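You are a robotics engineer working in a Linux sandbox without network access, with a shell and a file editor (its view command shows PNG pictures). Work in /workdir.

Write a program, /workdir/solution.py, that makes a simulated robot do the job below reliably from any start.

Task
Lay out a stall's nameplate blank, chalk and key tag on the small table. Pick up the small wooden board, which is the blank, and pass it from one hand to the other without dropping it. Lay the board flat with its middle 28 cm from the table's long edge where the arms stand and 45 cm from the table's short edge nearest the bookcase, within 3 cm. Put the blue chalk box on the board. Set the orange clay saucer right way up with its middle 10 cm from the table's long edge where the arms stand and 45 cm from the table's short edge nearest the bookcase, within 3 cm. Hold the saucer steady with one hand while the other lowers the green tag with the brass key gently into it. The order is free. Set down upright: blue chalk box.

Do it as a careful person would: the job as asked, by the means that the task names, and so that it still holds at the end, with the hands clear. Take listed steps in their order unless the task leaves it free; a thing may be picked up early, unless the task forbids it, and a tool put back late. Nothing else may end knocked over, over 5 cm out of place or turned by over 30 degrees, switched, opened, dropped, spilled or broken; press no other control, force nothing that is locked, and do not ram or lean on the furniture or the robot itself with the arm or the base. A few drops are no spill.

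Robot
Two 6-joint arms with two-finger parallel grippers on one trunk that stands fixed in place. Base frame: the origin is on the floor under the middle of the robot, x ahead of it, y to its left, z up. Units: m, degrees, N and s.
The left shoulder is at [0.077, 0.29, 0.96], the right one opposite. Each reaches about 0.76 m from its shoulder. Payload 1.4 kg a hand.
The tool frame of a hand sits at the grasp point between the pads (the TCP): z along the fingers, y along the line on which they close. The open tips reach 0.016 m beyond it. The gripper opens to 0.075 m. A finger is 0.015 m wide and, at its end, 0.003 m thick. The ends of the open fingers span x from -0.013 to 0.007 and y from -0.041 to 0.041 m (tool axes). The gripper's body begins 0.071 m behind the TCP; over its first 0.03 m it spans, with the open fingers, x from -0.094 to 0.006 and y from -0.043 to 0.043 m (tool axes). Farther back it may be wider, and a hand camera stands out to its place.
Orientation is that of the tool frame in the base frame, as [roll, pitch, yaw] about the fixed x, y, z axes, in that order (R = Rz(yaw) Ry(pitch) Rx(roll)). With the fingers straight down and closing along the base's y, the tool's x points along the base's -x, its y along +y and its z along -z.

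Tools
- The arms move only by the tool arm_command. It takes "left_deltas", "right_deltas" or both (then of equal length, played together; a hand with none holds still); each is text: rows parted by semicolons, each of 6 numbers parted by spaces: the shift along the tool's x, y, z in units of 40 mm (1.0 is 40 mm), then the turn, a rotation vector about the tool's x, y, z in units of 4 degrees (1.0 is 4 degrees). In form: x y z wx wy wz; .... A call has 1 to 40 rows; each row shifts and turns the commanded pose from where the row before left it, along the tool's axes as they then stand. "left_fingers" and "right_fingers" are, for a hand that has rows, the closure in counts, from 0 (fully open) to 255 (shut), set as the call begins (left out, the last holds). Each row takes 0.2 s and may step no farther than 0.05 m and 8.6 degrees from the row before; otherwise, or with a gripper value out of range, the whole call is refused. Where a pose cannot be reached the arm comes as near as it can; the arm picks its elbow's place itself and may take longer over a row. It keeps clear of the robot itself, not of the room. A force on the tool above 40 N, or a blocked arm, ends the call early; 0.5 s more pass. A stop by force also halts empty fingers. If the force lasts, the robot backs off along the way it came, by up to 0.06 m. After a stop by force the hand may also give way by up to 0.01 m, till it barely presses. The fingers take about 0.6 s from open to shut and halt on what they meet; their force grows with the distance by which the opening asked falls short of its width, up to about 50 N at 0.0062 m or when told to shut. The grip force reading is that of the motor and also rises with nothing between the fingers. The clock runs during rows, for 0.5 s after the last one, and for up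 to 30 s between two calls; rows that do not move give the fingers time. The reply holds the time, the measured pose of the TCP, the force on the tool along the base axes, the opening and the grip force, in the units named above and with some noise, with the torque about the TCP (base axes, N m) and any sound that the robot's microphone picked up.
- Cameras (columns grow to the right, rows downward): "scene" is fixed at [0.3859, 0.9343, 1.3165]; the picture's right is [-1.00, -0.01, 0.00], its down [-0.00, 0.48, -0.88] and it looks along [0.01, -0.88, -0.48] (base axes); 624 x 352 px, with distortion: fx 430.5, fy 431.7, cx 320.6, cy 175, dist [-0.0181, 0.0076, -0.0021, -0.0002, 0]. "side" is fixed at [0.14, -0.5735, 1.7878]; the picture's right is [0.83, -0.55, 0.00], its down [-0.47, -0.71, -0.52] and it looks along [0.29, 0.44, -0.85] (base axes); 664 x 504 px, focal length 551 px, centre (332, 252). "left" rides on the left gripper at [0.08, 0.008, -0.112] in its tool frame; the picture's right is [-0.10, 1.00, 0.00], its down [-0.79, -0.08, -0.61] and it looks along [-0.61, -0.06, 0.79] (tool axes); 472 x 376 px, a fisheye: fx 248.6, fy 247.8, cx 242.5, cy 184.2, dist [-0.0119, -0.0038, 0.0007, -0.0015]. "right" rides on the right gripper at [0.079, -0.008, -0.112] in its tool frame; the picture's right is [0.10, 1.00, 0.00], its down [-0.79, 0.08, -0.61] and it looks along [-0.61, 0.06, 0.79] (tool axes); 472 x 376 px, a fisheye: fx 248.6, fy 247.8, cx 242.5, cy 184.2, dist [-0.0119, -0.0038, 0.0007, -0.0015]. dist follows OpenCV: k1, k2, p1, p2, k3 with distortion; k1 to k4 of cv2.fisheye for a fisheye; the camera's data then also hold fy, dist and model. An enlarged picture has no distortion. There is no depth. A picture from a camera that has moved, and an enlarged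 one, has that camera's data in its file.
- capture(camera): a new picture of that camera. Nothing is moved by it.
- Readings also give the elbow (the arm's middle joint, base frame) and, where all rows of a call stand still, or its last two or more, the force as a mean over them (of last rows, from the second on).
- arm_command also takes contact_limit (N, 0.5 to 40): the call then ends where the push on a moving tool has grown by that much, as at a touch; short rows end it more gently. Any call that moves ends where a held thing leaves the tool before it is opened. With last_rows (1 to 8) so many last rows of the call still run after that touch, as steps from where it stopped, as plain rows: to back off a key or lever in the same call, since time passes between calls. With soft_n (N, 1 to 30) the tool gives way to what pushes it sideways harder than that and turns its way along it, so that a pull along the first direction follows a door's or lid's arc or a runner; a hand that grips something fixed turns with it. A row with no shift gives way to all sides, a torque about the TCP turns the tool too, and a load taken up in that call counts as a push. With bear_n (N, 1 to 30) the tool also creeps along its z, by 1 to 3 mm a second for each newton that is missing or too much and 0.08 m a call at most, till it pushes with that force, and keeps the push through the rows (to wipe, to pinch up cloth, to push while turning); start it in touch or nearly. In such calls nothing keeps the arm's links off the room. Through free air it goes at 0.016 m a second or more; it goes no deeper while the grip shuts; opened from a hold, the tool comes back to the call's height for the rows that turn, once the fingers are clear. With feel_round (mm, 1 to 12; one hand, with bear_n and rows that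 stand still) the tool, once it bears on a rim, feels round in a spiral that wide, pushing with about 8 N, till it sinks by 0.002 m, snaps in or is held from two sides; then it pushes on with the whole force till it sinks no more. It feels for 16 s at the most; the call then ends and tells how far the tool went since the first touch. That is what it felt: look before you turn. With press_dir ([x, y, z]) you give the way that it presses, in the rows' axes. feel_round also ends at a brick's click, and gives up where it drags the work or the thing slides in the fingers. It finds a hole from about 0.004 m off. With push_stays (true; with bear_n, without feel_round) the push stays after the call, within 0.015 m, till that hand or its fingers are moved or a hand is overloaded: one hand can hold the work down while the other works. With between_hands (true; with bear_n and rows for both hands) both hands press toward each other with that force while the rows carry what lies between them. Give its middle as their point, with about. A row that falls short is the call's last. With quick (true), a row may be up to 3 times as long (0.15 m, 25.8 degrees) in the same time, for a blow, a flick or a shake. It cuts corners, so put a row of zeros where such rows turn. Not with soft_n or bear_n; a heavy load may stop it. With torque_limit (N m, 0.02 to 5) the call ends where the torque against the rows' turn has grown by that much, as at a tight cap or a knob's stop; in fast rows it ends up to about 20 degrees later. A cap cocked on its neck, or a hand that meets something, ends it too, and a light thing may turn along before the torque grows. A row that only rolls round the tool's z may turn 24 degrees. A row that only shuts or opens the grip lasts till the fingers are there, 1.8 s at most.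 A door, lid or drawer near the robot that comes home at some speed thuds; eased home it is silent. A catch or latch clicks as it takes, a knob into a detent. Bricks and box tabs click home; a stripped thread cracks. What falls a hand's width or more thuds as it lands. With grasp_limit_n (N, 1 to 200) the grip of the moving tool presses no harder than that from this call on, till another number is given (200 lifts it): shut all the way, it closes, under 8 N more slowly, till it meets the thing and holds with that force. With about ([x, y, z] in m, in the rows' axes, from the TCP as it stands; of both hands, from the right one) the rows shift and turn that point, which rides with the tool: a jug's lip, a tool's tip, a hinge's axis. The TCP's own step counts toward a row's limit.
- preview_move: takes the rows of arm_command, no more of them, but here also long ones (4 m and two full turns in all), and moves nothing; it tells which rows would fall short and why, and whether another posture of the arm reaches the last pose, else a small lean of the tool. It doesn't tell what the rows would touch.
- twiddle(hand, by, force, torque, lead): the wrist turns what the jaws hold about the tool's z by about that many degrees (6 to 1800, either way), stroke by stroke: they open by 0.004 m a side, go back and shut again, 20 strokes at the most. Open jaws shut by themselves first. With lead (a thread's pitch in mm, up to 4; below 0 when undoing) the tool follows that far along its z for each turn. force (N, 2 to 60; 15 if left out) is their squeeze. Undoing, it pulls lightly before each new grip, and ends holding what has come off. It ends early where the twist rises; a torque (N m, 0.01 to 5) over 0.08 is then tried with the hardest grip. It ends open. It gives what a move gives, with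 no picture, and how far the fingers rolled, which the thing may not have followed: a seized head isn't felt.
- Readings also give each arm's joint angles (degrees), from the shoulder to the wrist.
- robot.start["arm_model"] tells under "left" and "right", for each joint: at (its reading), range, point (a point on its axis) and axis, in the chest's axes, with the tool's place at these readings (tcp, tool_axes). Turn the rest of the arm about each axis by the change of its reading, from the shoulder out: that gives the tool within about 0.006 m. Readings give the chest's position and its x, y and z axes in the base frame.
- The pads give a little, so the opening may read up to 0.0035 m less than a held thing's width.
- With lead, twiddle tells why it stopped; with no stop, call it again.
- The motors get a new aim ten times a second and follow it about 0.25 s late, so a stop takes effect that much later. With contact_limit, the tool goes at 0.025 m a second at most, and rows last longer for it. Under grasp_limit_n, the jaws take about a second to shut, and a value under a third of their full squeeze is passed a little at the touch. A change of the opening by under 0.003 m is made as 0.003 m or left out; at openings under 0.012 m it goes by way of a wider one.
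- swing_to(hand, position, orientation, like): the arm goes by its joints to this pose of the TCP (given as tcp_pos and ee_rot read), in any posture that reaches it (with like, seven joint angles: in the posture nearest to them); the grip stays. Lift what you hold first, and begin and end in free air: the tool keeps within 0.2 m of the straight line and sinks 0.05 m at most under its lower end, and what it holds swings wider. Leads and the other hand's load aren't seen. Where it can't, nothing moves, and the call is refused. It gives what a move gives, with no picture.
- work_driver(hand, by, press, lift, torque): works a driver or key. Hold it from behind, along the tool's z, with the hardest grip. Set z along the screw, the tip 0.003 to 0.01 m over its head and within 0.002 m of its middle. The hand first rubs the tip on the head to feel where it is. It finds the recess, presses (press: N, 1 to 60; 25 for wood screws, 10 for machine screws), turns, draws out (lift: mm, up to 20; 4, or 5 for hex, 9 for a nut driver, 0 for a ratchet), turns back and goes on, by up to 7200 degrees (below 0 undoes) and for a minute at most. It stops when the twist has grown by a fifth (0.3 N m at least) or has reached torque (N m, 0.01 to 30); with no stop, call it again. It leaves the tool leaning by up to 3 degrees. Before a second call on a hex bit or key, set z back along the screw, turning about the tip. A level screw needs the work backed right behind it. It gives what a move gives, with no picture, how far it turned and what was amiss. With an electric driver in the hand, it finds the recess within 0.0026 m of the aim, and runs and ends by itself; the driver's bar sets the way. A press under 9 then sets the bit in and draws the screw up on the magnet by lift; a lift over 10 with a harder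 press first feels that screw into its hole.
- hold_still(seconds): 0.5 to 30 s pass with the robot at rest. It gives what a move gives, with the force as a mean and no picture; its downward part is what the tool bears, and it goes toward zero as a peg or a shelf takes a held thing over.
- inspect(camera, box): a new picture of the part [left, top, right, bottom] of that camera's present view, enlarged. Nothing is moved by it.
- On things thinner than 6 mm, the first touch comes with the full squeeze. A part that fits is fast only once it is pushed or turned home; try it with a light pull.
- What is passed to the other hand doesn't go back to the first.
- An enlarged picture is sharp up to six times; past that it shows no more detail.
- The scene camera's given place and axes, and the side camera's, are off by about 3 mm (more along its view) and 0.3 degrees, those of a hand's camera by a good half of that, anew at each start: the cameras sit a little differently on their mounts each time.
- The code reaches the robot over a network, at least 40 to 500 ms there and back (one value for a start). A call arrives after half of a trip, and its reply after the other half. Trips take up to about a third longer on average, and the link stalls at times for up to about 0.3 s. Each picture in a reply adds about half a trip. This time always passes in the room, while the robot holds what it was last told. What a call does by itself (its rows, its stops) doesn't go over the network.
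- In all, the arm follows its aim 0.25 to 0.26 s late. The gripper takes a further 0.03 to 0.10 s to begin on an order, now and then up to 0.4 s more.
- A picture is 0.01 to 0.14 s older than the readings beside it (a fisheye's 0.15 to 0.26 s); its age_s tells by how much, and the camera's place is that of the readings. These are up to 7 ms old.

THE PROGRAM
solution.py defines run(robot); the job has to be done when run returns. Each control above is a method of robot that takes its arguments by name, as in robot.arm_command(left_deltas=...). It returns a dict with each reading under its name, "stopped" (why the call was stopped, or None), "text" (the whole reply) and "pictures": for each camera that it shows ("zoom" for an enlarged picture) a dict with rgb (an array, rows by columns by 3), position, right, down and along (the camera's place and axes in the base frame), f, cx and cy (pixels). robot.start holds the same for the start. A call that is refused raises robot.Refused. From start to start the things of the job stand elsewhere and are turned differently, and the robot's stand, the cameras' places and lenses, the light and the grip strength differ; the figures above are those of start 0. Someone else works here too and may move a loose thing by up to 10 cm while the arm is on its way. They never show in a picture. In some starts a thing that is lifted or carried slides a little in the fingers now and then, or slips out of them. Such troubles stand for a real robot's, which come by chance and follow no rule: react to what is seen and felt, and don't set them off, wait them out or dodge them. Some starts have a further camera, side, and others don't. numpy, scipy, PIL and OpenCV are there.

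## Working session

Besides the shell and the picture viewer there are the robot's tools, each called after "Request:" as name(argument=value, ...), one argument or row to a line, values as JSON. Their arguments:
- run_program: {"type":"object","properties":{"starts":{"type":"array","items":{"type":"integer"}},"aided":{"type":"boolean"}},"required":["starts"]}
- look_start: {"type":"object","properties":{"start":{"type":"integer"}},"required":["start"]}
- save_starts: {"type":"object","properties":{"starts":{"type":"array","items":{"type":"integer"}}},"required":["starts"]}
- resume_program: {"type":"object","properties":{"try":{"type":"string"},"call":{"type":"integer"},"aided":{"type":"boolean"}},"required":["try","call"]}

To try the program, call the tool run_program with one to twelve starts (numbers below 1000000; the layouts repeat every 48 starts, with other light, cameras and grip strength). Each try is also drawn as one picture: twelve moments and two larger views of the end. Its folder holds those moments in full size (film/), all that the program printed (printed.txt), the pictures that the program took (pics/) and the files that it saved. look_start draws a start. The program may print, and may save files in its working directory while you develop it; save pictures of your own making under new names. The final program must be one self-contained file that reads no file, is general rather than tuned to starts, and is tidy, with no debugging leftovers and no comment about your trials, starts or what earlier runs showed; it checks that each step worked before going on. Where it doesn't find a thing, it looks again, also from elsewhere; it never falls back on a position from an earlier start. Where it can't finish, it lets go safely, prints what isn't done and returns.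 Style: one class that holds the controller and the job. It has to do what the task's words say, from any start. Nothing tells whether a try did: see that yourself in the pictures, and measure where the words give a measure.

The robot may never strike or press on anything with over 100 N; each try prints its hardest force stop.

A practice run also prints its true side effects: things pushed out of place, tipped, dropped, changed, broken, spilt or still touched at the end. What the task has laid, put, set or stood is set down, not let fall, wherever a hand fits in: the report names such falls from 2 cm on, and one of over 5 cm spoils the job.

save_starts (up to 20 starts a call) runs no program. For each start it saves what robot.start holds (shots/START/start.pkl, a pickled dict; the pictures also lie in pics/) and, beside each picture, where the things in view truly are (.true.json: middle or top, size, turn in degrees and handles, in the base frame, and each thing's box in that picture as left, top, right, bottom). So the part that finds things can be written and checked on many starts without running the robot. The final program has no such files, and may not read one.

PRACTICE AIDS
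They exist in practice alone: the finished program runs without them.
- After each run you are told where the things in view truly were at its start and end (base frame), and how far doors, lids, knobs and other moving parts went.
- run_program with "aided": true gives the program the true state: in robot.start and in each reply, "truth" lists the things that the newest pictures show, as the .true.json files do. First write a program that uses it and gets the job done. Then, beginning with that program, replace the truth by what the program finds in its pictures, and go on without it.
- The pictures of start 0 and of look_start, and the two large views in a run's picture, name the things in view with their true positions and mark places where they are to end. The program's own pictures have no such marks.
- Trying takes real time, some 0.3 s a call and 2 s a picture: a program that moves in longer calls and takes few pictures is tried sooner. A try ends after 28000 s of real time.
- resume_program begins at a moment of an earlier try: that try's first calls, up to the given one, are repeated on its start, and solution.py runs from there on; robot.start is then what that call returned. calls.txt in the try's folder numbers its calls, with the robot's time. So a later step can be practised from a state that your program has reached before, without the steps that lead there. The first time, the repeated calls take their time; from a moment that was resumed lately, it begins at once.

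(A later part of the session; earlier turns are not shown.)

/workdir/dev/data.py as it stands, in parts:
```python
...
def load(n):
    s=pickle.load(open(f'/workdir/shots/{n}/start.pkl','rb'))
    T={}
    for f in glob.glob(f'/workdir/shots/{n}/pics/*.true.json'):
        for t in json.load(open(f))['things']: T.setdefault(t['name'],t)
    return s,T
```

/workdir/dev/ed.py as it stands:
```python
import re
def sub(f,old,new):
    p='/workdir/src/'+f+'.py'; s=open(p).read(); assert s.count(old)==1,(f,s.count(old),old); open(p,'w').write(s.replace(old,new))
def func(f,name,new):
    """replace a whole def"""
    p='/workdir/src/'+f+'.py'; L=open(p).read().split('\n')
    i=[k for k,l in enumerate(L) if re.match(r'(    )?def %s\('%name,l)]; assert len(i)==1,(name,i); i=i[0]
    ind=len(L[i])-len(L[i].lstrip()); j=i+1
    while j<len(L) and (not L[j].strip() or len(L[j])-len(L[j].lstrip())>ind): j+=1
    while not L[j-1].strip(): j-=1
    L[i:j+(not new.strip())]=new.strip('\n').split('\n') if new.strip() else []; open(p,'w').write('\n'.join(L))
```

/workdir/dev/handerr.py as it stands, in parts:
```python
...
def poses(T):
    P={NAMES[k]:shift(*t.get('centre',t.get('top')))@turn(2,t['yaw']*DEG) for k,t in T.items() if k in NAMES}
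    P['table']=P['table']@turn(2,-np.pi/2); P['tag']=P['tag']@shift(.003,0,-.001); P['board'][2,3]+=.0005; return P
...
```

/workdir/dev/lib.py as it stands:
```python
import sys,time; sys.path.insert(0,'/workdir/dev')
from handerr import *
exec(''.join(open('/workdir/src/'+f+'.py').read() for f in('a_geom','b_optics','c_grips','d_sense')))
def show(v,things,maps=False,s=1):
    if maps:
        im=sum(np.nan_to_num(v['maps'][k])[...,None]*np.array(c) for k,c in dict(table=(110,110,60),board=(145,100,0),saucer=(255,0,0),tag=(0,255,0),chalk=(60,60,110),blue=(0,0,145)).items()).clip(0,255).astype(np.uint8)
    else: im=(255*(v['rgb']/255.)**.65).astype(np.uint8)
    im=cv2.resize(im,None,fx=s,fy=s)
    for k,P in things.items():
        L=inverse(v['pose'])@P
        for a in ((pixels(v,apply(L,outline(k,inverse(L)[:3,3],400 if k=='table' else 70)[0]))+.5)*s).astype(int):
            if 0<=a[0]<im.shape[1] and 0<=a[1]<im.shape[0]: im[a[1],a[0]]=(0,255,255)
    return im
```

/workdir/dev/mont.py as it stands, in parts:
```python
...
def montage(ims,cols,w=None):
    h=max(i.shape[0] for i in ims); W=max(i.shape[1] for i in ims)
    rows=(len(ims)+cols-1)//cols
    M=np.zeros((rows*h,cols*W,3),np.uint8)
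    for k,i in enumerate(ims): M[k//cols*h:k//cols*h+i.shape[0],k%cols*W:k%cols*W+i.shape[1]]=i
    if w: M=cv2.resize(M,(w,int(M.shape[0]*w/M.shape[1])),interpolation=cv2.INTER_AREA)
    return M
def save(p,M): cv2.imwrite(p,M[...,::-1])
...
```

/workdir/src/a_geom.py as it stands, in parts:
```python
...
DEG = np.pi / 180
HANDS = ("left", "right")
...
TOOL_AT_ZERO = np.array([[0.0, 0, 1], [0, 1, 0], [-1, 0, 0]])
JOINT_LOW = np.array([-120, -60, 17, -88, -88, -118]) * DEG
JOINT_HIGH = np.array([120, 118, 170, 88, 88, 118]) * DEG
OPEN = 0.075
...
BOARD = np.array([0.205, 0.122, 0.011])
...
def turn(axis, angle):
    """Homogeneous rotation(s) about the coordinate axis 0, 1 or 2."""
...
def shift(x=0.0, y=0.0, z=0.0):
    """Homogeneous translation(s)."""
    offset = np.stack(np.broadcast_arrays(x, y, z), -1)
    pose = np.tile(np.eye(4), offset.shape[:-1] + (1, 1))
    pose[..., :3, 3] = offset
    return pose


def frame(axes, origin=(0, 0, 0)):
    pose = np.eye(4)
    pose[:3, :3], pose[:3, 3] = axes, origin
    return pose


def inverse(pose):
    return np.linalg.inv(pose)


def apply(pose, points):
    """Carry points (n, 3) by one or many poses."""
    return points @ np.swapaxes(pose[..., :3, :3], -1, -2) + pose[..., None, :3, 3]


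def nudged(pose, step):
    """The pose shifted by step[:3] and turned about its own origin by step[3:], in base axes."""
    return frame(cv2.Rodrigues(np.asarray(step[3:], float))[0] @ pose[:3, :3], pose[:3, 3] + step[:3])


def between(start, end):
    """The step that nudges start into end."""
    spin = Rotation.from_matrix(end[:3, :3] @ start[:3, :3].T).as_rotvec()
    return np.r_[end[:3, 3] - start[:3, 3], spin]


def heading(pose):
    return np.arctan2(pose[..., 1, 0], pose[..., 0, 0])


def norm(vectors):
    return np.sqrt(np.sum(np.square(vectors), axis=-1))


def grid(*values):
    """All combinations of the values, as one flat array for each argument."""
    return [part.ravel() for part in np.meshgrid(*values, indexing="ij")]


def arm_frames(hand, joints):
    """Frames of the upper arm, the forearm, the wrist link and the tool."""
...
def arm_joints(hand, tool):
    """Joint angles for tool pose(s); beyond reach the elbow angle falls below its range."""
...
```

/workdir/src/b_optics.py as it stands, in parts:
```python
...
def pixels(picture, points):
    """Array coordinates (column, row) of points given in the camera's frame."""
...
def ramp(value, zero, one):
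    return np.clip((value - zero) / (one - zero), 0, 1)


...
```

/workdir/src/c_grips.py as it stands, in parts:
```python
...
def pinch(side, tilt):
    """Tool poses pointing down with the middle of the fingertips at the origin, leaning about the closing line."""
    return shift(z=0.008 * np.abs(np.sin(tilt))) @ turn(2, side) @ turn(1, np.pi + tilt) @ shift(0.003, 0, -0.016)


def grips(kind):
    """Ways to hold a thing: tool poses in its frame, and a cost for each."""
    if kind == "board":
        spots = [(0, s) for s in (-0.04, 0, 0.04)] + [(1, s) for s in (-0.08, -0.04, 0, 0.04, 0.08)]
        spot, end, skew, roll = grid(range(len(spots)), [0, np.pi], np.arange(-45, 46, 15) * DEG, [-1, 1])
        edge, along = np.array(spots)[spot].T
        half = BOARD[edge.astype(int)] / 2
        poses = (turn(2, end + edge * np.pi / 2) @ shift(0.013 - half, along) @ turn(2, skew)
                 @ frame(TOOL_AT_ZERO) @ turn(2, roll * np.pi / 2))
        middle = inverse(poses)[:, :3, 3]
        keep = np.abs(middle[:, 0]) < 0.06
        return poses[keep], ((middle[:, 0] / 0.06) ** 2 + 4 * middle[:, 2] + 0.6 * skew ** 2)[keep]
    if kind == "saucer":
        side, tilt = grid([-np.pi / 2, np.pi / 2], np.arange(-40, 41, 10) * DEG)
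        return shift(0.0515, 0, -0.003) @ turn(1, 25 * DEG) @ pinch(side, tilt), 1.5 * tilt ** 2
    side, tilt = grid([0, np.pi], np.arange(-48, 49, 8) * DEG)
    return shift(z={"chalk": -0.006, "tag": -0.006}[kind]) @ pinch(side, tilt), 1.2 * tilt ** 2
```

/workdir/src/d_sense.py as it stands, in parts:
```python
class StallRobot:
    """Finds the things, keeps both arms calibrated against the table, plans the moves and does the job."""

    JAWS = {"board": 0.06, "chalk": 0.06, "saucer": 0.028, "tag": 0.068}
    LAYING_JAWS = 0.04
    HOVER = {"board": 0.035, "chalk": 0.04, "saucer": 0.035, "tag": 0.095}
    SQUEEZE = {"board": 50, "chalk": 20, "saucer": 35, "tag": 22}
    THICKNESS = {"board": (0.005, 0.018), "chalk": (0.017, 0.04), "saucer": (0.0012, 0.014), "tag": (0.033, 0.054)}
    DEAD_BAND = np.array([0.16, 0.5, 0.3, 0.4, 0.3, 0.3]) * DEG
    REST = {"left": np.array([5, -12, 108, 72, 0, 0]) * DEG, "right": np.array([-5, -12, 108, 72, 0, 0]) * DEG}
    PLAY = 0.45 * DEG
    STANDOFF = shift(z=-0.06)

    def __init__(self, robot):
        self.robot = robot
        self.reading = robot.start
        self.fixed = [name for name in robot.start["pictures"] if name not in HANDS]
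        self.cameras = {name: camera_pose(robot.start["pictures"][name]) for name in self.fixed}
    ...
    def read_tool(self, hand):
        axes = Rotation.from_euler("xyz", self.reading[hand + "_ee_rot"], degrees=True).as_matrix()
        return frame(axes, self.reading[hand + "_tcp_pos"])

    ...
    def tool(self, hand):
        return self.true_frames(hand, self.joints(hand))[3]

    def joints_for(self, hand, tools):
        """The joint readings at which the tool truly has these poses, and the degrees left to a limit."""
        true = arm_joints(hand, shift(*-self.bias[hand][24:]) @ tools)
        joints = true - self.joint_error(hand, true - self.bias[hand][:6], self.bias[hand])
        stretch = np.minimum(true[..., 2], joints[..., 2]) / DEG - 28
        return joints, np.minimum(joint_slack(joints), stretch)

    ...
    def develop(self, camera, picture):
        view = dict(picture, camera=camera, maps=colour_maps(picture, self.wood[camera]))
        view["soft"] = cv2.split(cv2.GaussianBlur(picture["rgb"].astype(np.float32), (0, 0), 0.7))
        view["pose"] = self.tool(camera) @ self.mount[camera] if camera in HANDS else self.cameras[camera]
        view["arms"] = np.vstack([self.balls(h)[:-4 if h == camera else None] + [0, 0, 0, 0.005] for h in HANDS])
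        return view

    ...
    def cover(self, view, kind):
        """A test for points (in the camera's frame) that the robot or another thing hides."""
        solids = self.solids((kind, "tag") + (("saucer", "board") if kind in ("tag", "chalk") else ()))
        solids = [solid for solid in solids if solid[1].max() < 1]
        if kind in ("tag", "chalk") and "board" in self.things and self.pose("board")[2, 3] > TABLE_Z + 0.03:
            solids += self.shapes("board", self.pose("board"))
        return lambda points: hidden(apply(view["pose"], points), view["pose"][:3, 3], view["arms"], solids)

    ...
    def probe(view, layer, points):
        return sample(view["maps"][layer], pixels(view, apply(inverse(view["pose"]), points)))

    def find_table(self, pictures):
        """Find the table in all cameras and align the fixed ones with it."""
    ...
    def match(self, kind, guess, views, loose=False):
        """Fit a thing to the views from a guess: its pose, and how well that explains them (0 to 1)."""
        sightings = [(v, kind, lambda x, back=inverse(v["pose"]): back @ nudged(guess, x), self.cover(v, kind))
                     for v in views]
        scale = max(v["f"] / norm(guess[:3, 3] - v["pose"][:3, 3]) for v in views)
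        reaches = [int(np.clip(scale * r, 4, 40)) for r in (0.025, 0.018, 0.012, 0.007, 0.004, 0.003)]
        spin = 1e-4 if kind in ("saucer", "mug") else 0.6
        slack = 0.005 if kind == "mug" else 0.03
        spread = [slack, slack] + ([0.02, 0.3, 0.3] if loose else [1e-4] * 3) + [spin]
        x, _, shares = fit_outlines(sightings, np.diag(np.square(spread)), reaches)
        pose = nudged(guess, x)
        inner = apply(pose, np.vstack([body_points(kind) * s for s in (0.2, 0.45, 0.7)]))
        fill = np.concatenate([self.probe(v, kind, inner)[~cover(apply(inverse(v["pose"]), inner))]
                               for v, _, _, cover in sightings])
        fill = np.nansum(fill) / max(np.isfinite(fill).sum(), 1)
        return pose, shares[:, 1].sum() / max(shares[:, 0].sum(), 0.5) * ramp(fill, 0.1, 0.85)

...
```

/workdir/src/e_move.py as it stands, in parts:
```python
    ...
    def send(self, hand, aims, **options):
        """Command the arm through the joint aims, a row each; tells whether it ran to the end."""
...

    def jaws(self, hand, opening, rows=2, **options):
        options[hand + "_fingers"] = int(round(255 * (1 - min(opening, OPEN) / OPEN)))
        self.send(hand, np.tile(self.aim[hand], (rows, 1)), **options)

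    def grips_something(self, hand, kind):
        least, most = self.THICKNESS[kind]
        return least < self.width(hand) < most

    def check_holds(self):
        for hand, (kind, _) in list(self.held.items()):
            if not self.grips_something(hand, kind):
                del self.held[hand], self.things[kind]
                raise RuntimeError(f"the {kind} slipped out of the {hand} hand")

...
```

View /workdir/dev/m.png

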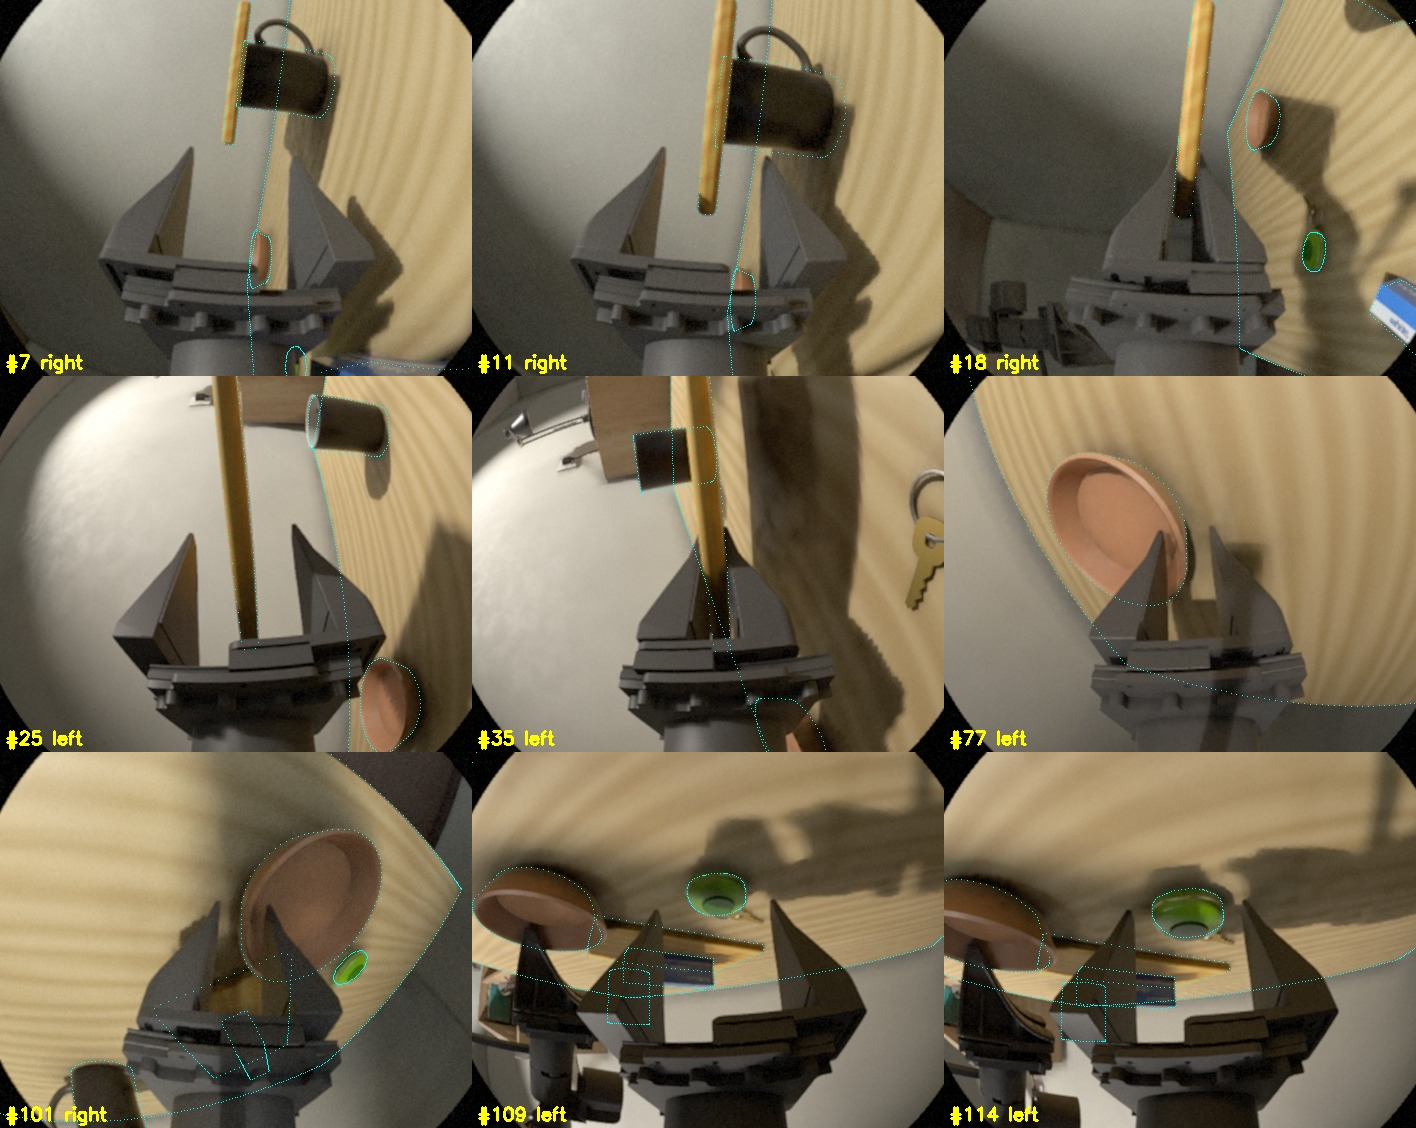

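```bash
cd /workdir/dev; cat > track.py <<'E'
from lib import *
import glob
np.set_printoptions(precision=2)
def track(d):
    S,L=pickle.load(open(d+'/log.pkl','rb')); T={h:tool(S,h) for h in HANDS}; out=[]; prev={h:arm_joints(h,T[h]) for h in HANDS}
    for n,(k,a,o) in enumerate(L):
        if k!='arm_command': continue
        for h in HANDS:
            if h+'_deltas' not in a: continue
            Q=[arm_joints(h,T[h])]
            for row in a[h+'_deltas'].split(';'):
                v=np.array(row.split(),float); T[h]=T[h]@nudged(np.eye(4),np.r_[v[:3]*.04,v[3:]*4*DEG]); Q.append(arm_joints(h,T[h]))
            if o['stopped']: T[h]=tool(o,h)
            q=arm_joints(h,tool(o,h)); out.append(dict(n=n+1,h=h,Q=np.array(Q),q=q,dq=q-prev[h],F=np.array(o[h+'_force']),M=np.array(o[h+'_torque']),w=o[h+'_width'],ff=o[h+'_finger_force'],miss=between(tool(o,h),T[h]))); prev[h]=q
    return out
if __name__=='__main__':
    for d in glob.glob('/workdir/runs/'+sys.argv[1]):
        for r in track(d)[int(sys.argv[2]):int(sys.argv[3])]:
            Q=r['Q']; print(r['n'],r['h'][0],len(Q)-1,'last',((Q[-1]-Q[max(-4,-len(Q))])/DEG).round(1),'aim-q',(Q[-1]-r['q'])/DEG,'F',r['F'],'ff',r['ff'],'miss',(r['miss'][:3]*1000).round(1))
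E
python3 track.py 008_start0 0 62
```

```text
3 r 7 last [10.5 -6.7  5.4 -3.4  0.2 12.5] aim-q [ 0.05 -0.69  0.68 -0.59 -0.08  0.19] F [ 3.5 -1.3  2.6] ff 0.0 miss [-0.6  0.2 -0.5]
4 l 1 last [0. 0. 0. 0. 0. 0.] aim-q [-0.02  0.01 -0.04  0.02 -0.   -0.02] F [0.2 0.6 0.4] ff 0.1 miss [ 0.  -0.1  0.1]
5 l 25 last [  0.1   5.2  -0.3 -12.5  -4.   -5.2] aim-q [ 0.26  0.6  -0.22 -0.77 -0.14 -0.34] F [-5.3  2.8  5. ] ff 0.0 miss [ 1.   2.1 -2.2]
7 l 6 last [-0.9  1.1 -3.9  2.2  0.6 -0.3] aim-q [-0.11  0.83 -0.34  0.33  0.27 -0.53] F [-2.8  1.9  4. ] ff 0.0 miss [-0.6 -0.4 -7. ]
9 l 8 last [-0.7  2.1 -5.   2.9  0.2 -0.2] aim-q [-0.21  0.92 -1.07  1.18  0.16 -0.04] F [-7.7  5.1  4.8] ff 0.1 miss [-0.4 -2.2 -6.6]
11 l 2 last [-0.   0.5 -1.   0.8  0.1  0.5] aim-q [-0.13  1.   -1.02  0.56  0.18 -0.17] F [-9.2  6.7  5.9] ff 0.0 miss [ 0.  -1.5 -5.9]
12 l 6 last [0. 0. 0. 0. 0. 0.] aim-q [-0.1   0.95 -0.67  0.54  0.24 -0.08] F [-2.1  1.4  2. ] ff 49.7 miss [-0.3 -0.7 -7.5]
13 l 5 last [-0.  -4.1  2.5  1.7 -0.   0. ] aim-q [-0.16 -1.97 -0.24 -1.2  -0.1  -0.43] F [10.1 -6.1 -9.2] ff 50.0 miss [ 2.4 -3.8 26.3]
15 l 22 last [ 5.5 -1.4  3.2 -2.2 -2.6  0. ] aim-q [-0.02 -1.3   0.23 -2.1  -0.11 -1.5 ] F [ 4.   0.6 -5.6] ff 50.4 miss [ 0.9 -0.  14.7]
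17 r 1 last [0. 0. 0. 0. 0. 0.] aim-q [ 0.09 -0.4   0.19 -0.3  -0.09  0.23] F [ 2.3 -0.3  1.5] ff 0.1 miss [0.2 0.3 0.6]
18 r 30 last [ 1.9  5.  -1.1 -9.4  4.6 -5.8] aim-q [ 0.26  0.84 -0.72  0.13  0.31 -0.41] F [-3.3 -1.9  2.5] ff 0.1 miss [-1.3  3.  -4.3]
20 r 6 last [ 1.9  1.2 -1.8 -1.1 -1.2  1.4] aim-q [ 0.18  0.95 -0.39 -0.36 -0.22  0.27] F [-7.8 -3.   5.2] ff 0.0 miss [-0.5  1.4 -6.3]
21 r 2 last [ 0.   0.4 -0.1  0.   0.1 -0. ] aim-q [ 0.1   0.83 -0.55  0.25 -0.05  0.09] F [-5.4 -3.   4.9] ff 0.0 miss [ 0.2  1.2 -6. ]
23 r 6 last [ 1.8  1.2 -3.1  2.  -1.5 -0.1] aim-q [ 0.19  0.72 -0.43  0.13 -0.19 -0.07] F [-8.  -4.3  6.7] ff 0.0 miss [-0.5  1.7 -5.2]
24 r 2 last [ 0.  -0.8 -0.  -0.8  0.  -0.4] aim-q [ 0.13 -0.06 -0.43 -0.24 -0.1  -0.18] F [-0.7 -0.9 -0.6] ff 0.0 miss [0.3 1.6 4.3]
26 r 2 last [-0.4  1.6 -1.1 -1.3  1.1  1.7] aim-q [-0.09  0.81 -0.24 -0.53  0.37  0.27] F [-6.2 -3.6  4.7] ff 0.1 miss [-0.7 -0.7 -5.7]
27 r 2 last [-0.   0.3  0.1 -1.3  0.2  1.4] aim-q [-0.08  0.89 -0.25 -0.74  0.08  0.25] F [-6.7 -3.5  4.1] ff 0.1 miss [-0.1 -0.9 -5.7]
28 r 6 last [0. 0. 0. 0. 0. 0.] aim-q [-0.12  0.64 -0.18 -0.39  0.24  0.01] F [-0.2 -0.2  1.5] ff 50.0 miss [-0.1 -1.  -4.5]
29 l 3 last [0. 0. 0. 0. 0. 0.] aim-q [-0.05 -0.76  0.05 -0.97 -0.16 -0.55] F [ 3.6  0.9 -2.2] ff 0.0 miss [ 0.4 -0.4  8.3]
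30 l 8 last [ 2.5 -0.9  2.1 -0.8 -2.5  0.3] aim-q [ 0.28 -0.6  -0.05 -0.97 -0.52 -0.06] F [ 6.   1.5 -5.8] ff 0.1 miss [-0.3  2.2  6.3]
31 l 24 last [-1.3 -5.6  0.1 11.9  6.6  7.8] aim-q [-0.32 -0.46  0.06  0.11  0.33  0.14] F [ 0.3  0.4 -2.2] ff 0.1 miss [-1.  -0.2  1.4]
35 r 29 last [ 0.3  8.3 -1.7 -6.4 -1.8  0.1] aim-q [ 0.06  0.15 -0.92 -2.36 -1.38 -0.95] F [-2.3 -2.6  0.4] ff 50.0 miss [ 3.4  2.4 10. ]
37 r 6 last [-0.2  4.5 -2.1 -5.2 -0.8 -1.2] aim-q [-0.03  0.56 -0.83 -0.7  -0.85 -0.93] F [-0.8 -2.   2.4] ff 50.0 miss [1.9 0.2 2. ]
38 r 2 last [-0.3 -0.7 -0.5 -0.4 -0.7 -0.4] aim-q [-0.07 -0.29 -0.95 -0.94 -1.45 -0.71] F [-1.5 -1.4 -0.3] ff 49.8 miss [ 3.7  0.9 10.1]
39 r 2 last [ 0.1 -0.2 -0.2 -0.3 -0.5  0.5] aim-q [-0.04 -0.5  -0.82 -1.19 -1.58 -0.55] F [-0.7 -0.5  0.6] ff 49.9 miss [ 3.6  0.8 11.8]
40 r 2 last [ 0.  -0.2  0.5 -0.3 -0.2 -0.5] aim-q [-0.08 -0.67 -0.32 -1.63 -1.28 -1.15] F [ 0.1 -0.4 -0.3] ff 50.0 miss [ 3.   0.1 12.2]
41 r 5 last [-0.   1.7 -0.9 -1.7  0.6 -0.5] aim-q [-0.12  0.11 -0.53 -0.4  -0.63 -0.56] F [-1.6 -0.4  2.6] ff 50.4 miss [ 2.  -0.4  3.1]
42 r 2 last [0. 0. 0. 0. 0. 0.] aim-q [-0.19  0.36 -0.56  0.25 -0.29 -0.82] F [-1.7 -0.6  0.7] ff 0.1 miss [ 1.8 -1.  -0.4]
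43 r 11 last [-0.5 -1.3 -0.5  4.7  1.9  2.4] aim-q [-0.35 -0.6  -0.48  1.05  0.63  0.33] F [-1.   0.8 -2.6] ff 0.1 miss [3.4 1.1 3.5]
44 r 8 last [ 1.7 -1.3  2.4  0.5 -1.3  1.6] aim-q [ 0.23 -1.07  0.61  0.41 -0.24  0.14] F [ 2.8  1.7 -2.4] ff 0.0 miss [-1.8  0.   5.1]
45 r 6 last [ 0.1 -4.   0.8  3.3  0.1 -0.2] aim-q [ 0.16 -1.09  0.3   0.37 -0.26 -0.07] F [ 2.3  1.8 -2.5] ff 0.0 miss [-0.6  0.6  6.6]
46 r 21 last [-6.2 -4.2 -0.9  9.2  5.1  5.7] aim-q [-0.39 -0.28 -0.64  0.23  0.03  0.18] F [ 2.2  1.1 -1. ] ff 0.1 miss [ 1.  -1.4  3.9]
49 r 1 last [0. 0. 0. 0. 0. 0.] aim-q [-0.48 -0.32 -0.61  0.24  0.17 -0.02] F [-1.3  0.9 -2.2] ff 0.0 miss [ 0.8 -1.5  3.9]
50 r 16 last [ 1.9  3.6  3.4 -5.4  1.8 12.2] aim-q [ 0.45  0.76  0.17 -0.29  0.15  0.75] F [ 0.3 -2.3  2.3] ff 0.0 miss [-2.3  2.2 -3.6]
52 r 5 last [ 1.3  3.1  1.3 -4.3  0.5  1.4] aim-q [-0.03  0.66  0.11 -0.12  0.45  0.41] F [ 0.2 -1.4  1. ] ff 0.1 miss [-2.   0.7 -2.5]
54 r 6 last [ 1.   3.8  0.8 -4.7  0.2  1.1] aim-q [ 0.12  0.42  0.22 -0.05  0.45  0.5 ] F [ 0.1 -1.1  2. ] ff 0.0 miss [-3.1  1.1 -1.7]
56 r 6 last [0. 0. 0. 0. 0. 0.] aim-q [ 0.13 -0.13  0.09  0.34  0.16  0.08] F [ 0.2 -0.9  1.6] ff 19.2 miss [-1.9  0.6  0.6]
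57 r 6 last [-0.  -3.5 -1.1  4.6 -0.  -0. ] aim-q [ 0.18 -0.76 -0.36  0.1   0.27  0.09] F [-2.4 -0.2 -1.9] ff 20.1 miss [3.6 2.4 4.8]
59 r 40 last [  1.7   4.7  -5.9   1.3  -2.1 -12.5] aim-q [ 0.28  1.37 -1.82  1.15 -0.52 -0.22] F [ 0.4  0.  -0.6] ff 19.8 miss [ 1.1  1.2 -1.7]
60 r 19 last [ 0.  -2.7  9.3 -9.6  0.   0. ] aim-q [ 0.17 -1.14 -0.19  0.01 -0.56 -0.01] F [ 6.7  4.7 -0.7] ff 19.9 miss [ 2.7  2.4 12. ]
62 r 5 last [ 0.2  1.5  2.  -4.4  0.3  1. ] aim-q [ 0.28  0.98 -0.66  0.01 -0.39  0.43] F [0.6 1.5 0.8] ff 20.5 miss [-0.7  1.4 -5.1]
63 r 2 last [ 0.1  0.4 -1.2  0.9 -0.9  0.1] aim-q [ 0.14  1.   -1.64  0.65 -0.76  0.04] F [-9.3 -8.4  0.5] ff 19.5 miss [ 2.3  1.  -0.3]
64 r 2 last [-0.3  0.1 -0.6  0.2 -0.1 -0.7] aim-q [ 0.04  0.9  -1.73  0.7  -0.8  -0.1 ] F [-1.7 -0.5 -0.2] ff 19.5 miss [3.3 0.4 1.1]
65 r 6 last [ 0.1  0.6  0.4 -1.1 -0.1  0.3] aim-q [-0.02  0.99 -0.53  0.07 -0.68  0.11] F [-0.8 -0.4  0.1] ff 19.2 miss [ 0.4 -2.1 -5.4]
66 r 3 last [0. 0. 0. 0. 0. 0.] aim-q [ 0.    0.97 -0.61  0.38 -0.5   0.11] F [1.3 0.4 1.6] ff 0.0 miss [-0.5 -2.  -5.3]
67 r 7 last [ 0.7 -1.5 -2.4  4.1 -0.1  0.7] aim-q [ 0.13 -0.28 -1.15  0.65 -0.22  0.14] F [ 7.4  5.6 -1.8] ff 0.0 miss [1.8 2.4 8.1]
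68 r 24 last [-4.1 -6.9  5.7  0.6  1.6  8.7] aim-q [ 0.09 -0.32  0.03  0.29  0.09  0.35] F [0.8 0.7 0. ] ff 0.1 miss [-1.5  1.   1. ]
71 l 1 last [0. 0. 0. 0. 0. 0.] aim-q [-0.08 -0.27  0.26  0.01  0.17 -0.01] F [ 1.1  0.4 -0.4] ff 0.0 miss [-1.2  0.1 -0.2]
72 l 12 last [ 1.2 12.9 -7.5 -2.9 -5.1 -0.8] aim-q [ 0.08  0.47 -0.06 -0.6  -0.56 -0.33] F [-9.2 -2.8  1.2] ff 0.0 miss [ 1.8 -0.8 -2.8]
74 l 5 last [-0.9  1.8  0.8 -2.5 -0.4 -1. ] aim-q [-0.33  0.67 -0.18 -0.63 -0.35 -0.53] F [-4.2 -0.6  1.9] ff 0.0 miss [ 1.7 -3.4 -4. ]
75 l 2 last [-0.2  0.2 -0.8 -0.2 -0.  -0.2] aim-q [-0.13  0.31  0.18 -0.55 -0.35 -0.45] F [-6.2 -0.9  0. ] ff 0.1 miss [ 0.5 -2.1 -2.6]
76 l 2 last [ 0.4 -0.9  1.   0.  -0.   0. ] aim-q [-0.02 -0.5   0.26  0.12 -0.24 -0.34] F [ 2.9 -0.1 -0.5] ff 0.0 miss [-0.3 -1.   3.2]
78 l 6 last [-1.1  1.8  0.5 -2.6  0.3 -1.1] aim-q [-0.19  1.   -0.01 -0.05  0.15 -0.26] F [-0.5  0.6  2.2] ff 0.2 miss [-3.3 -1.7 -7.2]
80 l 6 last [0. 0. 0. 0. 0. 0.] aim-q [-0.08  0.59  0.12 -0.15  0.29 -0.23] F [-3.1  0.4  2.3] ff 41.2 miss [-2.3 -0.3 -5. ]
81 l 5 last [ 0.  -2.3 -1.5  3.6  0.   0. ] aim-q [-0.15 -1.22 -0.72  0.31 -0.56 -0.34] F [-0.5  0.3 -3. ] ff 41.0 miss [ 6.6 -1.9 12.1]
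83 l 17 last [-1.3  4.4  3.2 -7.   0.1 -0.3] aim-q [-0.14  0.04  0.29 -0.97 -0.74 -0.37] F [-3.4  1.6  0. ] ff 41.4 miss [-0.1 -3.6 -0.7]
85 l 5 last [ 0.7  2.4  0.3 -3.6 -2.3  0.5] aim-q [ 0.33  0.32 -0.1  -0.84 -1.5   0.12] F [-2.6  0.5  0. ] ff 41.2 miss [ 1.9 -2.8 -0.3]
86 l 2 last [ 0.2 -0.9 -0.8 -0.3 -1.1  0.3] aim-q [ 0.25 -0.64 -0.14 -0.71 -1.44  0.21] F [-3.6  1.7 -1.8] ff 40.6 miss [ 4.1 -4.6  6.6]
87 l 2 last [-0.1 -0.4  0.6  0.1 -0.1 -0.1] aim-q [ 0.19 -0.88 -0.13 -0.06 -1.52  0.15] F [ 4.1 -0.6 -2.2] ff 41.0 miss [ 2.1 -4.1  8.7]
88 l 2 last [-0.1 -0.3 -0.6  1.1 -0.1 -0.1] aim-q [ 0.2  -1.17 -0.7   0.63 -1.49  0.17] F [-3.1  2.2 -2.3] ff 40.7 miss [ 3.7 -4.9 12.9]
89 l 6 last [ 0.   0.9  0.2 -1.2  0.   0. ] aim-q [ 0.09  0.85  0.02 -0.44 -1.2   0.09] F [-1.3  0.2  0.6] ff 40.8 miss [-2.5 -1.2 -4.5]
90 l 3 last [0. 0. 0. 0. 0. 0.] aim-q [ 0.13  0.84  0.   -0.3  -0.5   0.12] F [-1.1  0.   2.1] ff 0.1 miss [-1.6  0.7 -5.3]
```

```bash
cd /workdir/dev; cat > fitw.py <<'E'
from track import *
np.set_printoptions(precision=2)
K=np.array([80,80,80,10,10,10.])
A={}
for d in glob.glob('/workdir/runs/008*'):
    for r in track(d):
        Q=r['Q']; last=Q[-1]-Q[max(-3,-len(Q))]
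        if len(Q)<5: continue
        k='none' if r['ff']<5 else 'board' if .009<r['w']<.012 else 'chalk' if .02<r['w']<.03 else 'saucer' if r['w']<.009 else 'tag'
        com={'board':shift(z=.06)}.get(k,np.eye(4))
        H=(arm_frames(r['h'],r['q']+1e-4*np.vstack([np.zeros(6),np.eye(6)]))[3]@com)[:,2,3]; J=(H[1:]-H[0])/1e-4
        A.setdefault(k,[]).append((np.where(abs(last)>.4*DEG,np.sign(last),np.nan),J/K,Q[-1]-r['q']))
for k,v in A.items():
    s,J,e=np.array(v).transpose(1,0,2); print(k,len(v))
    for j in range(6):
        m=np.isfinite(s[:,j]); X=np.c_[s[m,j],J[m,j]]
        c=np.linalg.lstsq(X,e[m,j],rcond=None)[0]; print('  j',j,m.sum(),'band %.2f weight %.2f res %.2f'%(c[0]/DEG,c[1],np.std(e[m,j]-X@c)/DEG))
E
python3 fitw.py; python3 - <<'E'
import sys; sys.path.insert(0,'/workdir/dev')
from lib import *
np.set_printoptions(precision=3)
for n in (19,43,33,41,22,40,27):
    P=poses(load(n)[1]); print(n,{k:(p[:2,3].round(3).tolist(),int(heading(p)/DEG)) for k,p in P.items()})
E
```

```text
none 121
  j 0 84 band 0.17 weight 0.00 res 0.21
  j 1 112 band 0.64 weight -0.19 res 0.31
  j 2 93 band 0.40 weight 0.59 res 0.32
  j 3 110 band 0.43 weight 0.06 res 0.43
  j 4 62 band 0.39 weight -0.32 res 0.29
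  j 5 81 band 0.33 weight 0.16 res 0.28
board 21
  j 0 3 band 0.08 weight 0.00 res 0.11
  j 1 15 band 0.89 weight 1.94 res 0.18
  j 2 12 band 0.33 weight 1.37 res 0.24
  j 3 13 band 0.42 weight 1.50 res 0.67
  j 4 5 band 0.06 weight 2.14 res 0.08
  j 5 4 band 0.34 weight 2.73 res 0.06
chalk 16
  j 0 1 band 0.28 weight 0.00 res 0.00
  j 1 10 band 0.90 weight 0.79 res 0.36
  j 2 10 band 0.30 weight 1.02 res 0.64
  j 3 12 band 0.18 weight 2.57 res 0.52
  j 4 2 band 0.22 weight 1.05 res 0.00
  j 5 4 band 0.35 weight -1.48 res 0.05
saucer 19
  j 0 0 band 0.00 weight 0.00 res nan
  j 1 11 band 0.90 weight 1.75 res 0.28
  j 2 7 band 0.28 weight 1.68 res 0.27
  j 3 12 band 0.45 weight 0.85 res 0.40
  j 4 3 band 1.17 weight 0.46 res 0.09
  j 5 0 band 0.00 weight 0.00 res nan
tag 12
  j 0 0 band 0.00 weight 0.00 res nan
  j 1 9 band 1.00 weight -0.01 res 0.26
  j 2 6 band 0.26 weight 2.34 res 0.13
  j 3 10 band 0.21 weight 0.46 res 0.41
  j 4 0 band 0.00 weight 0.00 res nan
  j 5 1 band 0.73 weight 0.00 res 0.00
19 {'board': ([0.53, -0.11], -180), 'table': ([0.52, 0.05], 0), 'chalk': ([0.451, -0.124], -95), 'saucer': ([0.515, 0.226], 0), 'tag': ([0.404, 0.291], 44)}
43 {'board': ([0.391, -0.16], -180), 'table': ([0.52, 0.0], 0), 'chalk': ([0.282, -0.208], 171), 'saucer': ([0.457, 0.188], -175), 'tag': ([0.306, 0.236], -71)}
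33 {'board': ([0.631, -0.16], -180), 'table': ([0.57, 0.0], 0), 'chalk': ([0.366, -0.25], -109), 'saucer': ([0.703, 0.18], -103), 'tag': ([0.587, 0.164], 89)}
41 {'board': ([0.693, -0.16], -180), 'table': ([0.57, 0.0], 0), 'chalk': ([0.572, -0.249], 38), 'saucer': ([0.74, 0.198], -94), 'tag': ([0.625, 0.203], 75)}
22 {'board': ([0.413, -0.16], -180), 'table': ([0.52, 0.0], 0), 'chalk': ([0.284, -0.198], -37), 'saucer': ([0.466, 0.145], -100), 'tag': ([0.286, 0.232], -93)}
40 {'board': ([0.62, -0.21], -180), 'table': ([0.57, -0.05], 0), 'chalk': ([0.381, -0.293], 124), 'saucer': ([0.724, -0.002], -88), 'tag': ([0.442, 0.182], -89)}
27 {'board': ([0.54, -0.16], -180), 'table': ([0.57, 0.0], 0), 'chalk': ([0.349, -0.235], -20), 'saucer': ([0.472, 0.249], -94), 'tag': ([0.498, 0.103], 175)}
numpy/_core/_methods.py:222: RuntimeWarning: Degrees of freedom <= 0 for slice
  ret = _var(a, axis=axis, dtype=dtype, out=out, ddof=ddof,
numpy/_core/_methods.py:180: RuntimeWarning: invalid value encountered in divide
  arrmean = um.true_divide(arrmean, div, out=arrmean,
numpy/_core/_methods.py:214: RuntimeWarning: invalid value encountered in scalar divide
  ret = ret.dtype.type(ret / rcount)
```

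```bash
cd /workdir/dev; python3 - <<'E'
from ed import *
func('c_grips','grips','''
def grips(kind):
    """Ways to hold a thing: tool poses in its frame, and a cost for each."""
    if kind == "board":
        spots = [(0, s) for s in (-0.04, 0, 0.04)] + [(1, s) for s in (-0.08, -0.04, 0, 0.04, 0.08)]
        spot, end, skew, roll = grid(range(len(spots)), [0, np.pi], np.arange(-45, 46, 15) * DEG, [-1, 1])
        edge, along = np.array(spots)[spot].T
        half = BOARD[edge.astype(int)] / 2
        poses = (turn(2, end + edge * np.pi / 2) @ shift(0.013 - half, along) @ turn(2, skew)
                 @ frame(TOOL_AT_ZERO) @ turn(2, roll * np.pi / 2))
        middle = inverse(poses)[:, :3, 3]
        keep = np.abs(middle[:, 0]) < 0.06
        return poses[keep], ((middle[:, 0] / 0.06) ** 2 + 4 * middle[:, 2] + 0.6 * skew ** 2)[keep]
    if kind == "saucer":
        side, tilt = grid([-np.pi / 2, np.pi / 2], np.arange(-40, 41, 10) * DEG)
        return shift(0.0515, 0, -0.003) @ turn(1, 25 * DEG) @ pinch(side, tilt), 1.5 * tilt ** 2
    tilts = np.arange(-48, 49, 8) * DEG
    if kind == "chalk":
        side, tilt, along = grid([0, np.pi], tilts, [-0.03, -0.015, 0, 0.015, 0.03])
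        return shift(along, 0, -0.004) @ pinch(side, tilt), 1.2 * tilt ** 2 + (along / 0.025) ** 2
    side, tilt, skew = grid([0, np.pi], tilts, np.arange(-50, 51, 25) * DEG)
    return shift(z=-0.0065) @ pinch(side + skew, tilt), 2 * tilt ** 2 + 2.5 * np.abs(skew)
''')
sub('c_grips','shift(z=0.008 * np.abs(np.sin(tilt)))','shift(z=0.01 * np.abs(np.sin(tilt)))')
sub('d_sense','"board": 0.06, "chalk": 0.06,','"board": 0.06, "chalk": 0.048,')
sub('d_sense','    DEAD_BAND = np.array([0.16, 0.5, 0.3, 0.4, 0.3, 0.3]) * DEG\n','''    WEIGHT = {"board": 1.9, "chalk": 0.8, "saucer": 1.5, "tag": 0.3}
    STIFFNESS = np.array([80, 80, 80, 10, 10, 10])
    DEAD_BAND = np.array([0.17, 0.7, 0.35, 0.4, 0.33, 0.3]) * DEG
''')
func('e_move','follow','''
    def sag(self, hand, joints):
        """How far the joints give under what the hand holds."""
        if hand not in self.held:
            return np.zeros(6)
        kind, in_tool = self.held[hand]
        heights = (arm_frames(hand, joints + 1e-4 * np.eye(7, 6))[3] @ in_tool)[:, 2, 3]
        return self.WEIGHT[kind] * (heights[:6] - heights[6]) / 1e-4 / self.STIFFNESS

    def follow(self, hand, path, speed):
        """Run along joint waypoints with a soft start and end, leading each joint by its friction and sag."""
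        path = np.vstack([self.joints(hand), path])
        tools = arm_frames(hand, path)[3]
        spin = Rotation.from_matrix((inverse(tools[:-1]) @ tools[1:])[:, :3, :3]).magnitude()
        spin = np.maximum(spin, np.abs(np.diff(path, axis=0)).max(1)) / (np.clip(40 * speed, 2.5, 6.5) * DEG)
        length = np.r_[0, np.cumsum(np.maximum(norm(np.diff(tools[:, :3, 3], axis=0)) / (0.2 * speed), spin) + 1e-9)]
        count = np.arange(int(length[-1]) + 3) + 0.5
        pace = np.cumsum(np.minimum(np.minimum(count, count[::-1]) / 2, 1))
        strain = self.aim[hand] - path[0] - self.DEAD_BAND * self.lean[hand]
        aims, last = [], path[0]
        for at, blend in zip(pace / pace[-1] * length[-1], ramp(count, -0.5, 2.5)):
            joints = np.array([np.interp(at, length, column) for column in path.T])
            self.lean[hand] = np.clip(self.lean[hand] + np.clip((joints - last) / (0.2 * DEG), -1, 1), -1, 1)
            lead = (1 - blend) * strain + blend * (self.sag(hand, joints) + self.trim[hand])
            aims.append(joints + self.DEAD_BAND * self.lean[hand] + lead)
            last = joints
        arrived = self.send(hand, np.array(aims))
        self.check_holds()
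        if not arrived:
            raise RuntimeError(f"the {hand} arm was stopped: {self.reading['stopped']}")
''')
func('e_move','settle','''
    def settle(self, hand, pose, tolerance=0.002):
        """Work off what the soft joints have left of a move; where the fingertips bear on something, ease off."""
        target = np.clip(self.joints_for(hand, pose)[0], JOINT_LOW, JOINT_HIGH)
        for last in (False, False, False, True):
            miss = between(self.read_tool(hand), arm_frames(hand, target)[3])
            if self.reading[hand + "_force"][2] > 11:
                self.send(hand, np.linspace(self.aim[hand], self.joints(hand), 4)[1:3])
                self.trim[hand] = np.zeros(6)
                return
            if last or (norm(miss[:3]) < tolerance and norm(miss[3:]) < 1.5 * DEG):
                return
            error = np.clip(target - self.joints(hand), -1.5 * DEG, 1.5 * DEG)
            lean = np.where(np.abs(error) > 0.1 * DEG, np.sign(error), self.lean[hand])
            step = 0.9 * error + 0.6 * self.DEAD_BAND * (lean - self.lean[hand])
            extra = self.aim[hand] + step - target - self.DEAD_BAND * lean - self.sag(hand, target)
            self.lean[hand], self.trim[hand] = lean, np.clip(extra / 2, -DEG, DEG)
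            self.send(hand, self.aim[hand] + np.outer([0.5, 1], step))
            self.check_holds()
''')
func('e_move','jaws','''
    def jaws(self, hand, opening, rows=2, **options):
        """Set the opening; a stop on force halts the fingers, so they are then told again."""
        options[hand + "_fingers"] = int(round(255 * (1 - min(opening, OPEN) / OPEN)))
        if not any(self.send(hand, np.tile(self.aim[hand], (rows, 1)), **options) for _ in range(3)):
            raise RuntimeError(f"the {hand} fingers are blocked")
''')
sub('d_sense','''        solids = [solid for solid in solids if solid[1].max() < 1]
''','''        solids = [solid for solid in solids if solid[1].max() < 1]
''')
sub('d_sense','''        fill = np.concatenate([self.probe(v, kind, inner)[~cover(apply(inverse(v["pose"]), inner))]
                               for v, _, _, cover in sightings])
        fill = np.nansum(fill) / max(np.isfinite(fill).sum(), 1)
''','''        layers = {"saucer": ("saucer", "tag"), "board": ("board", "chalk")}.get(kind, (kind,))
        fill = np.concatenate([sum(self.probe(v, layer, inner) for layer in layers)[~cover(apply(inverse(v["pose"]), inner))]
                               for v, _, _, cover in sightings])
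        fill = np.nansum(np.minimum(fill, 1)) / max(np.isfinite(fill).sum(), 1)
''')
E
cat > /tmp/t1.py <<'E'
import sys; sys.path.insert(0,'/workdir/dev')
from lib import *
ims=[]
for d in ('008_start0','008_start7'):
    S,L=pickle.load(open('/workdir/runs/'+d+'/log.pkl','rb'))
    class R: start=S
    b=StallRobot(R); b.find_table(S['pictures'])
    caps=[o for k,a,o in L if k=='capture'][-2:]
    for o in caps:
        (c,p),=o['pictures'].items(); v=b.develop(c,p); m=pixels(v,apply(inverse(v['pose']),(b.things['table']@shift(-.13))[None,:3,3]))[0].astype(int)*3
        for maps in (0,1): ims.append(show(v,{},maps,3)[m[1]-170:m[1]+170,m[0]-230:m[0]+230])
save('/workdir/dev/m.png',montage(ims,4,1600))
E
python3 /tmp/t1.py
```

```text
(no output)
```

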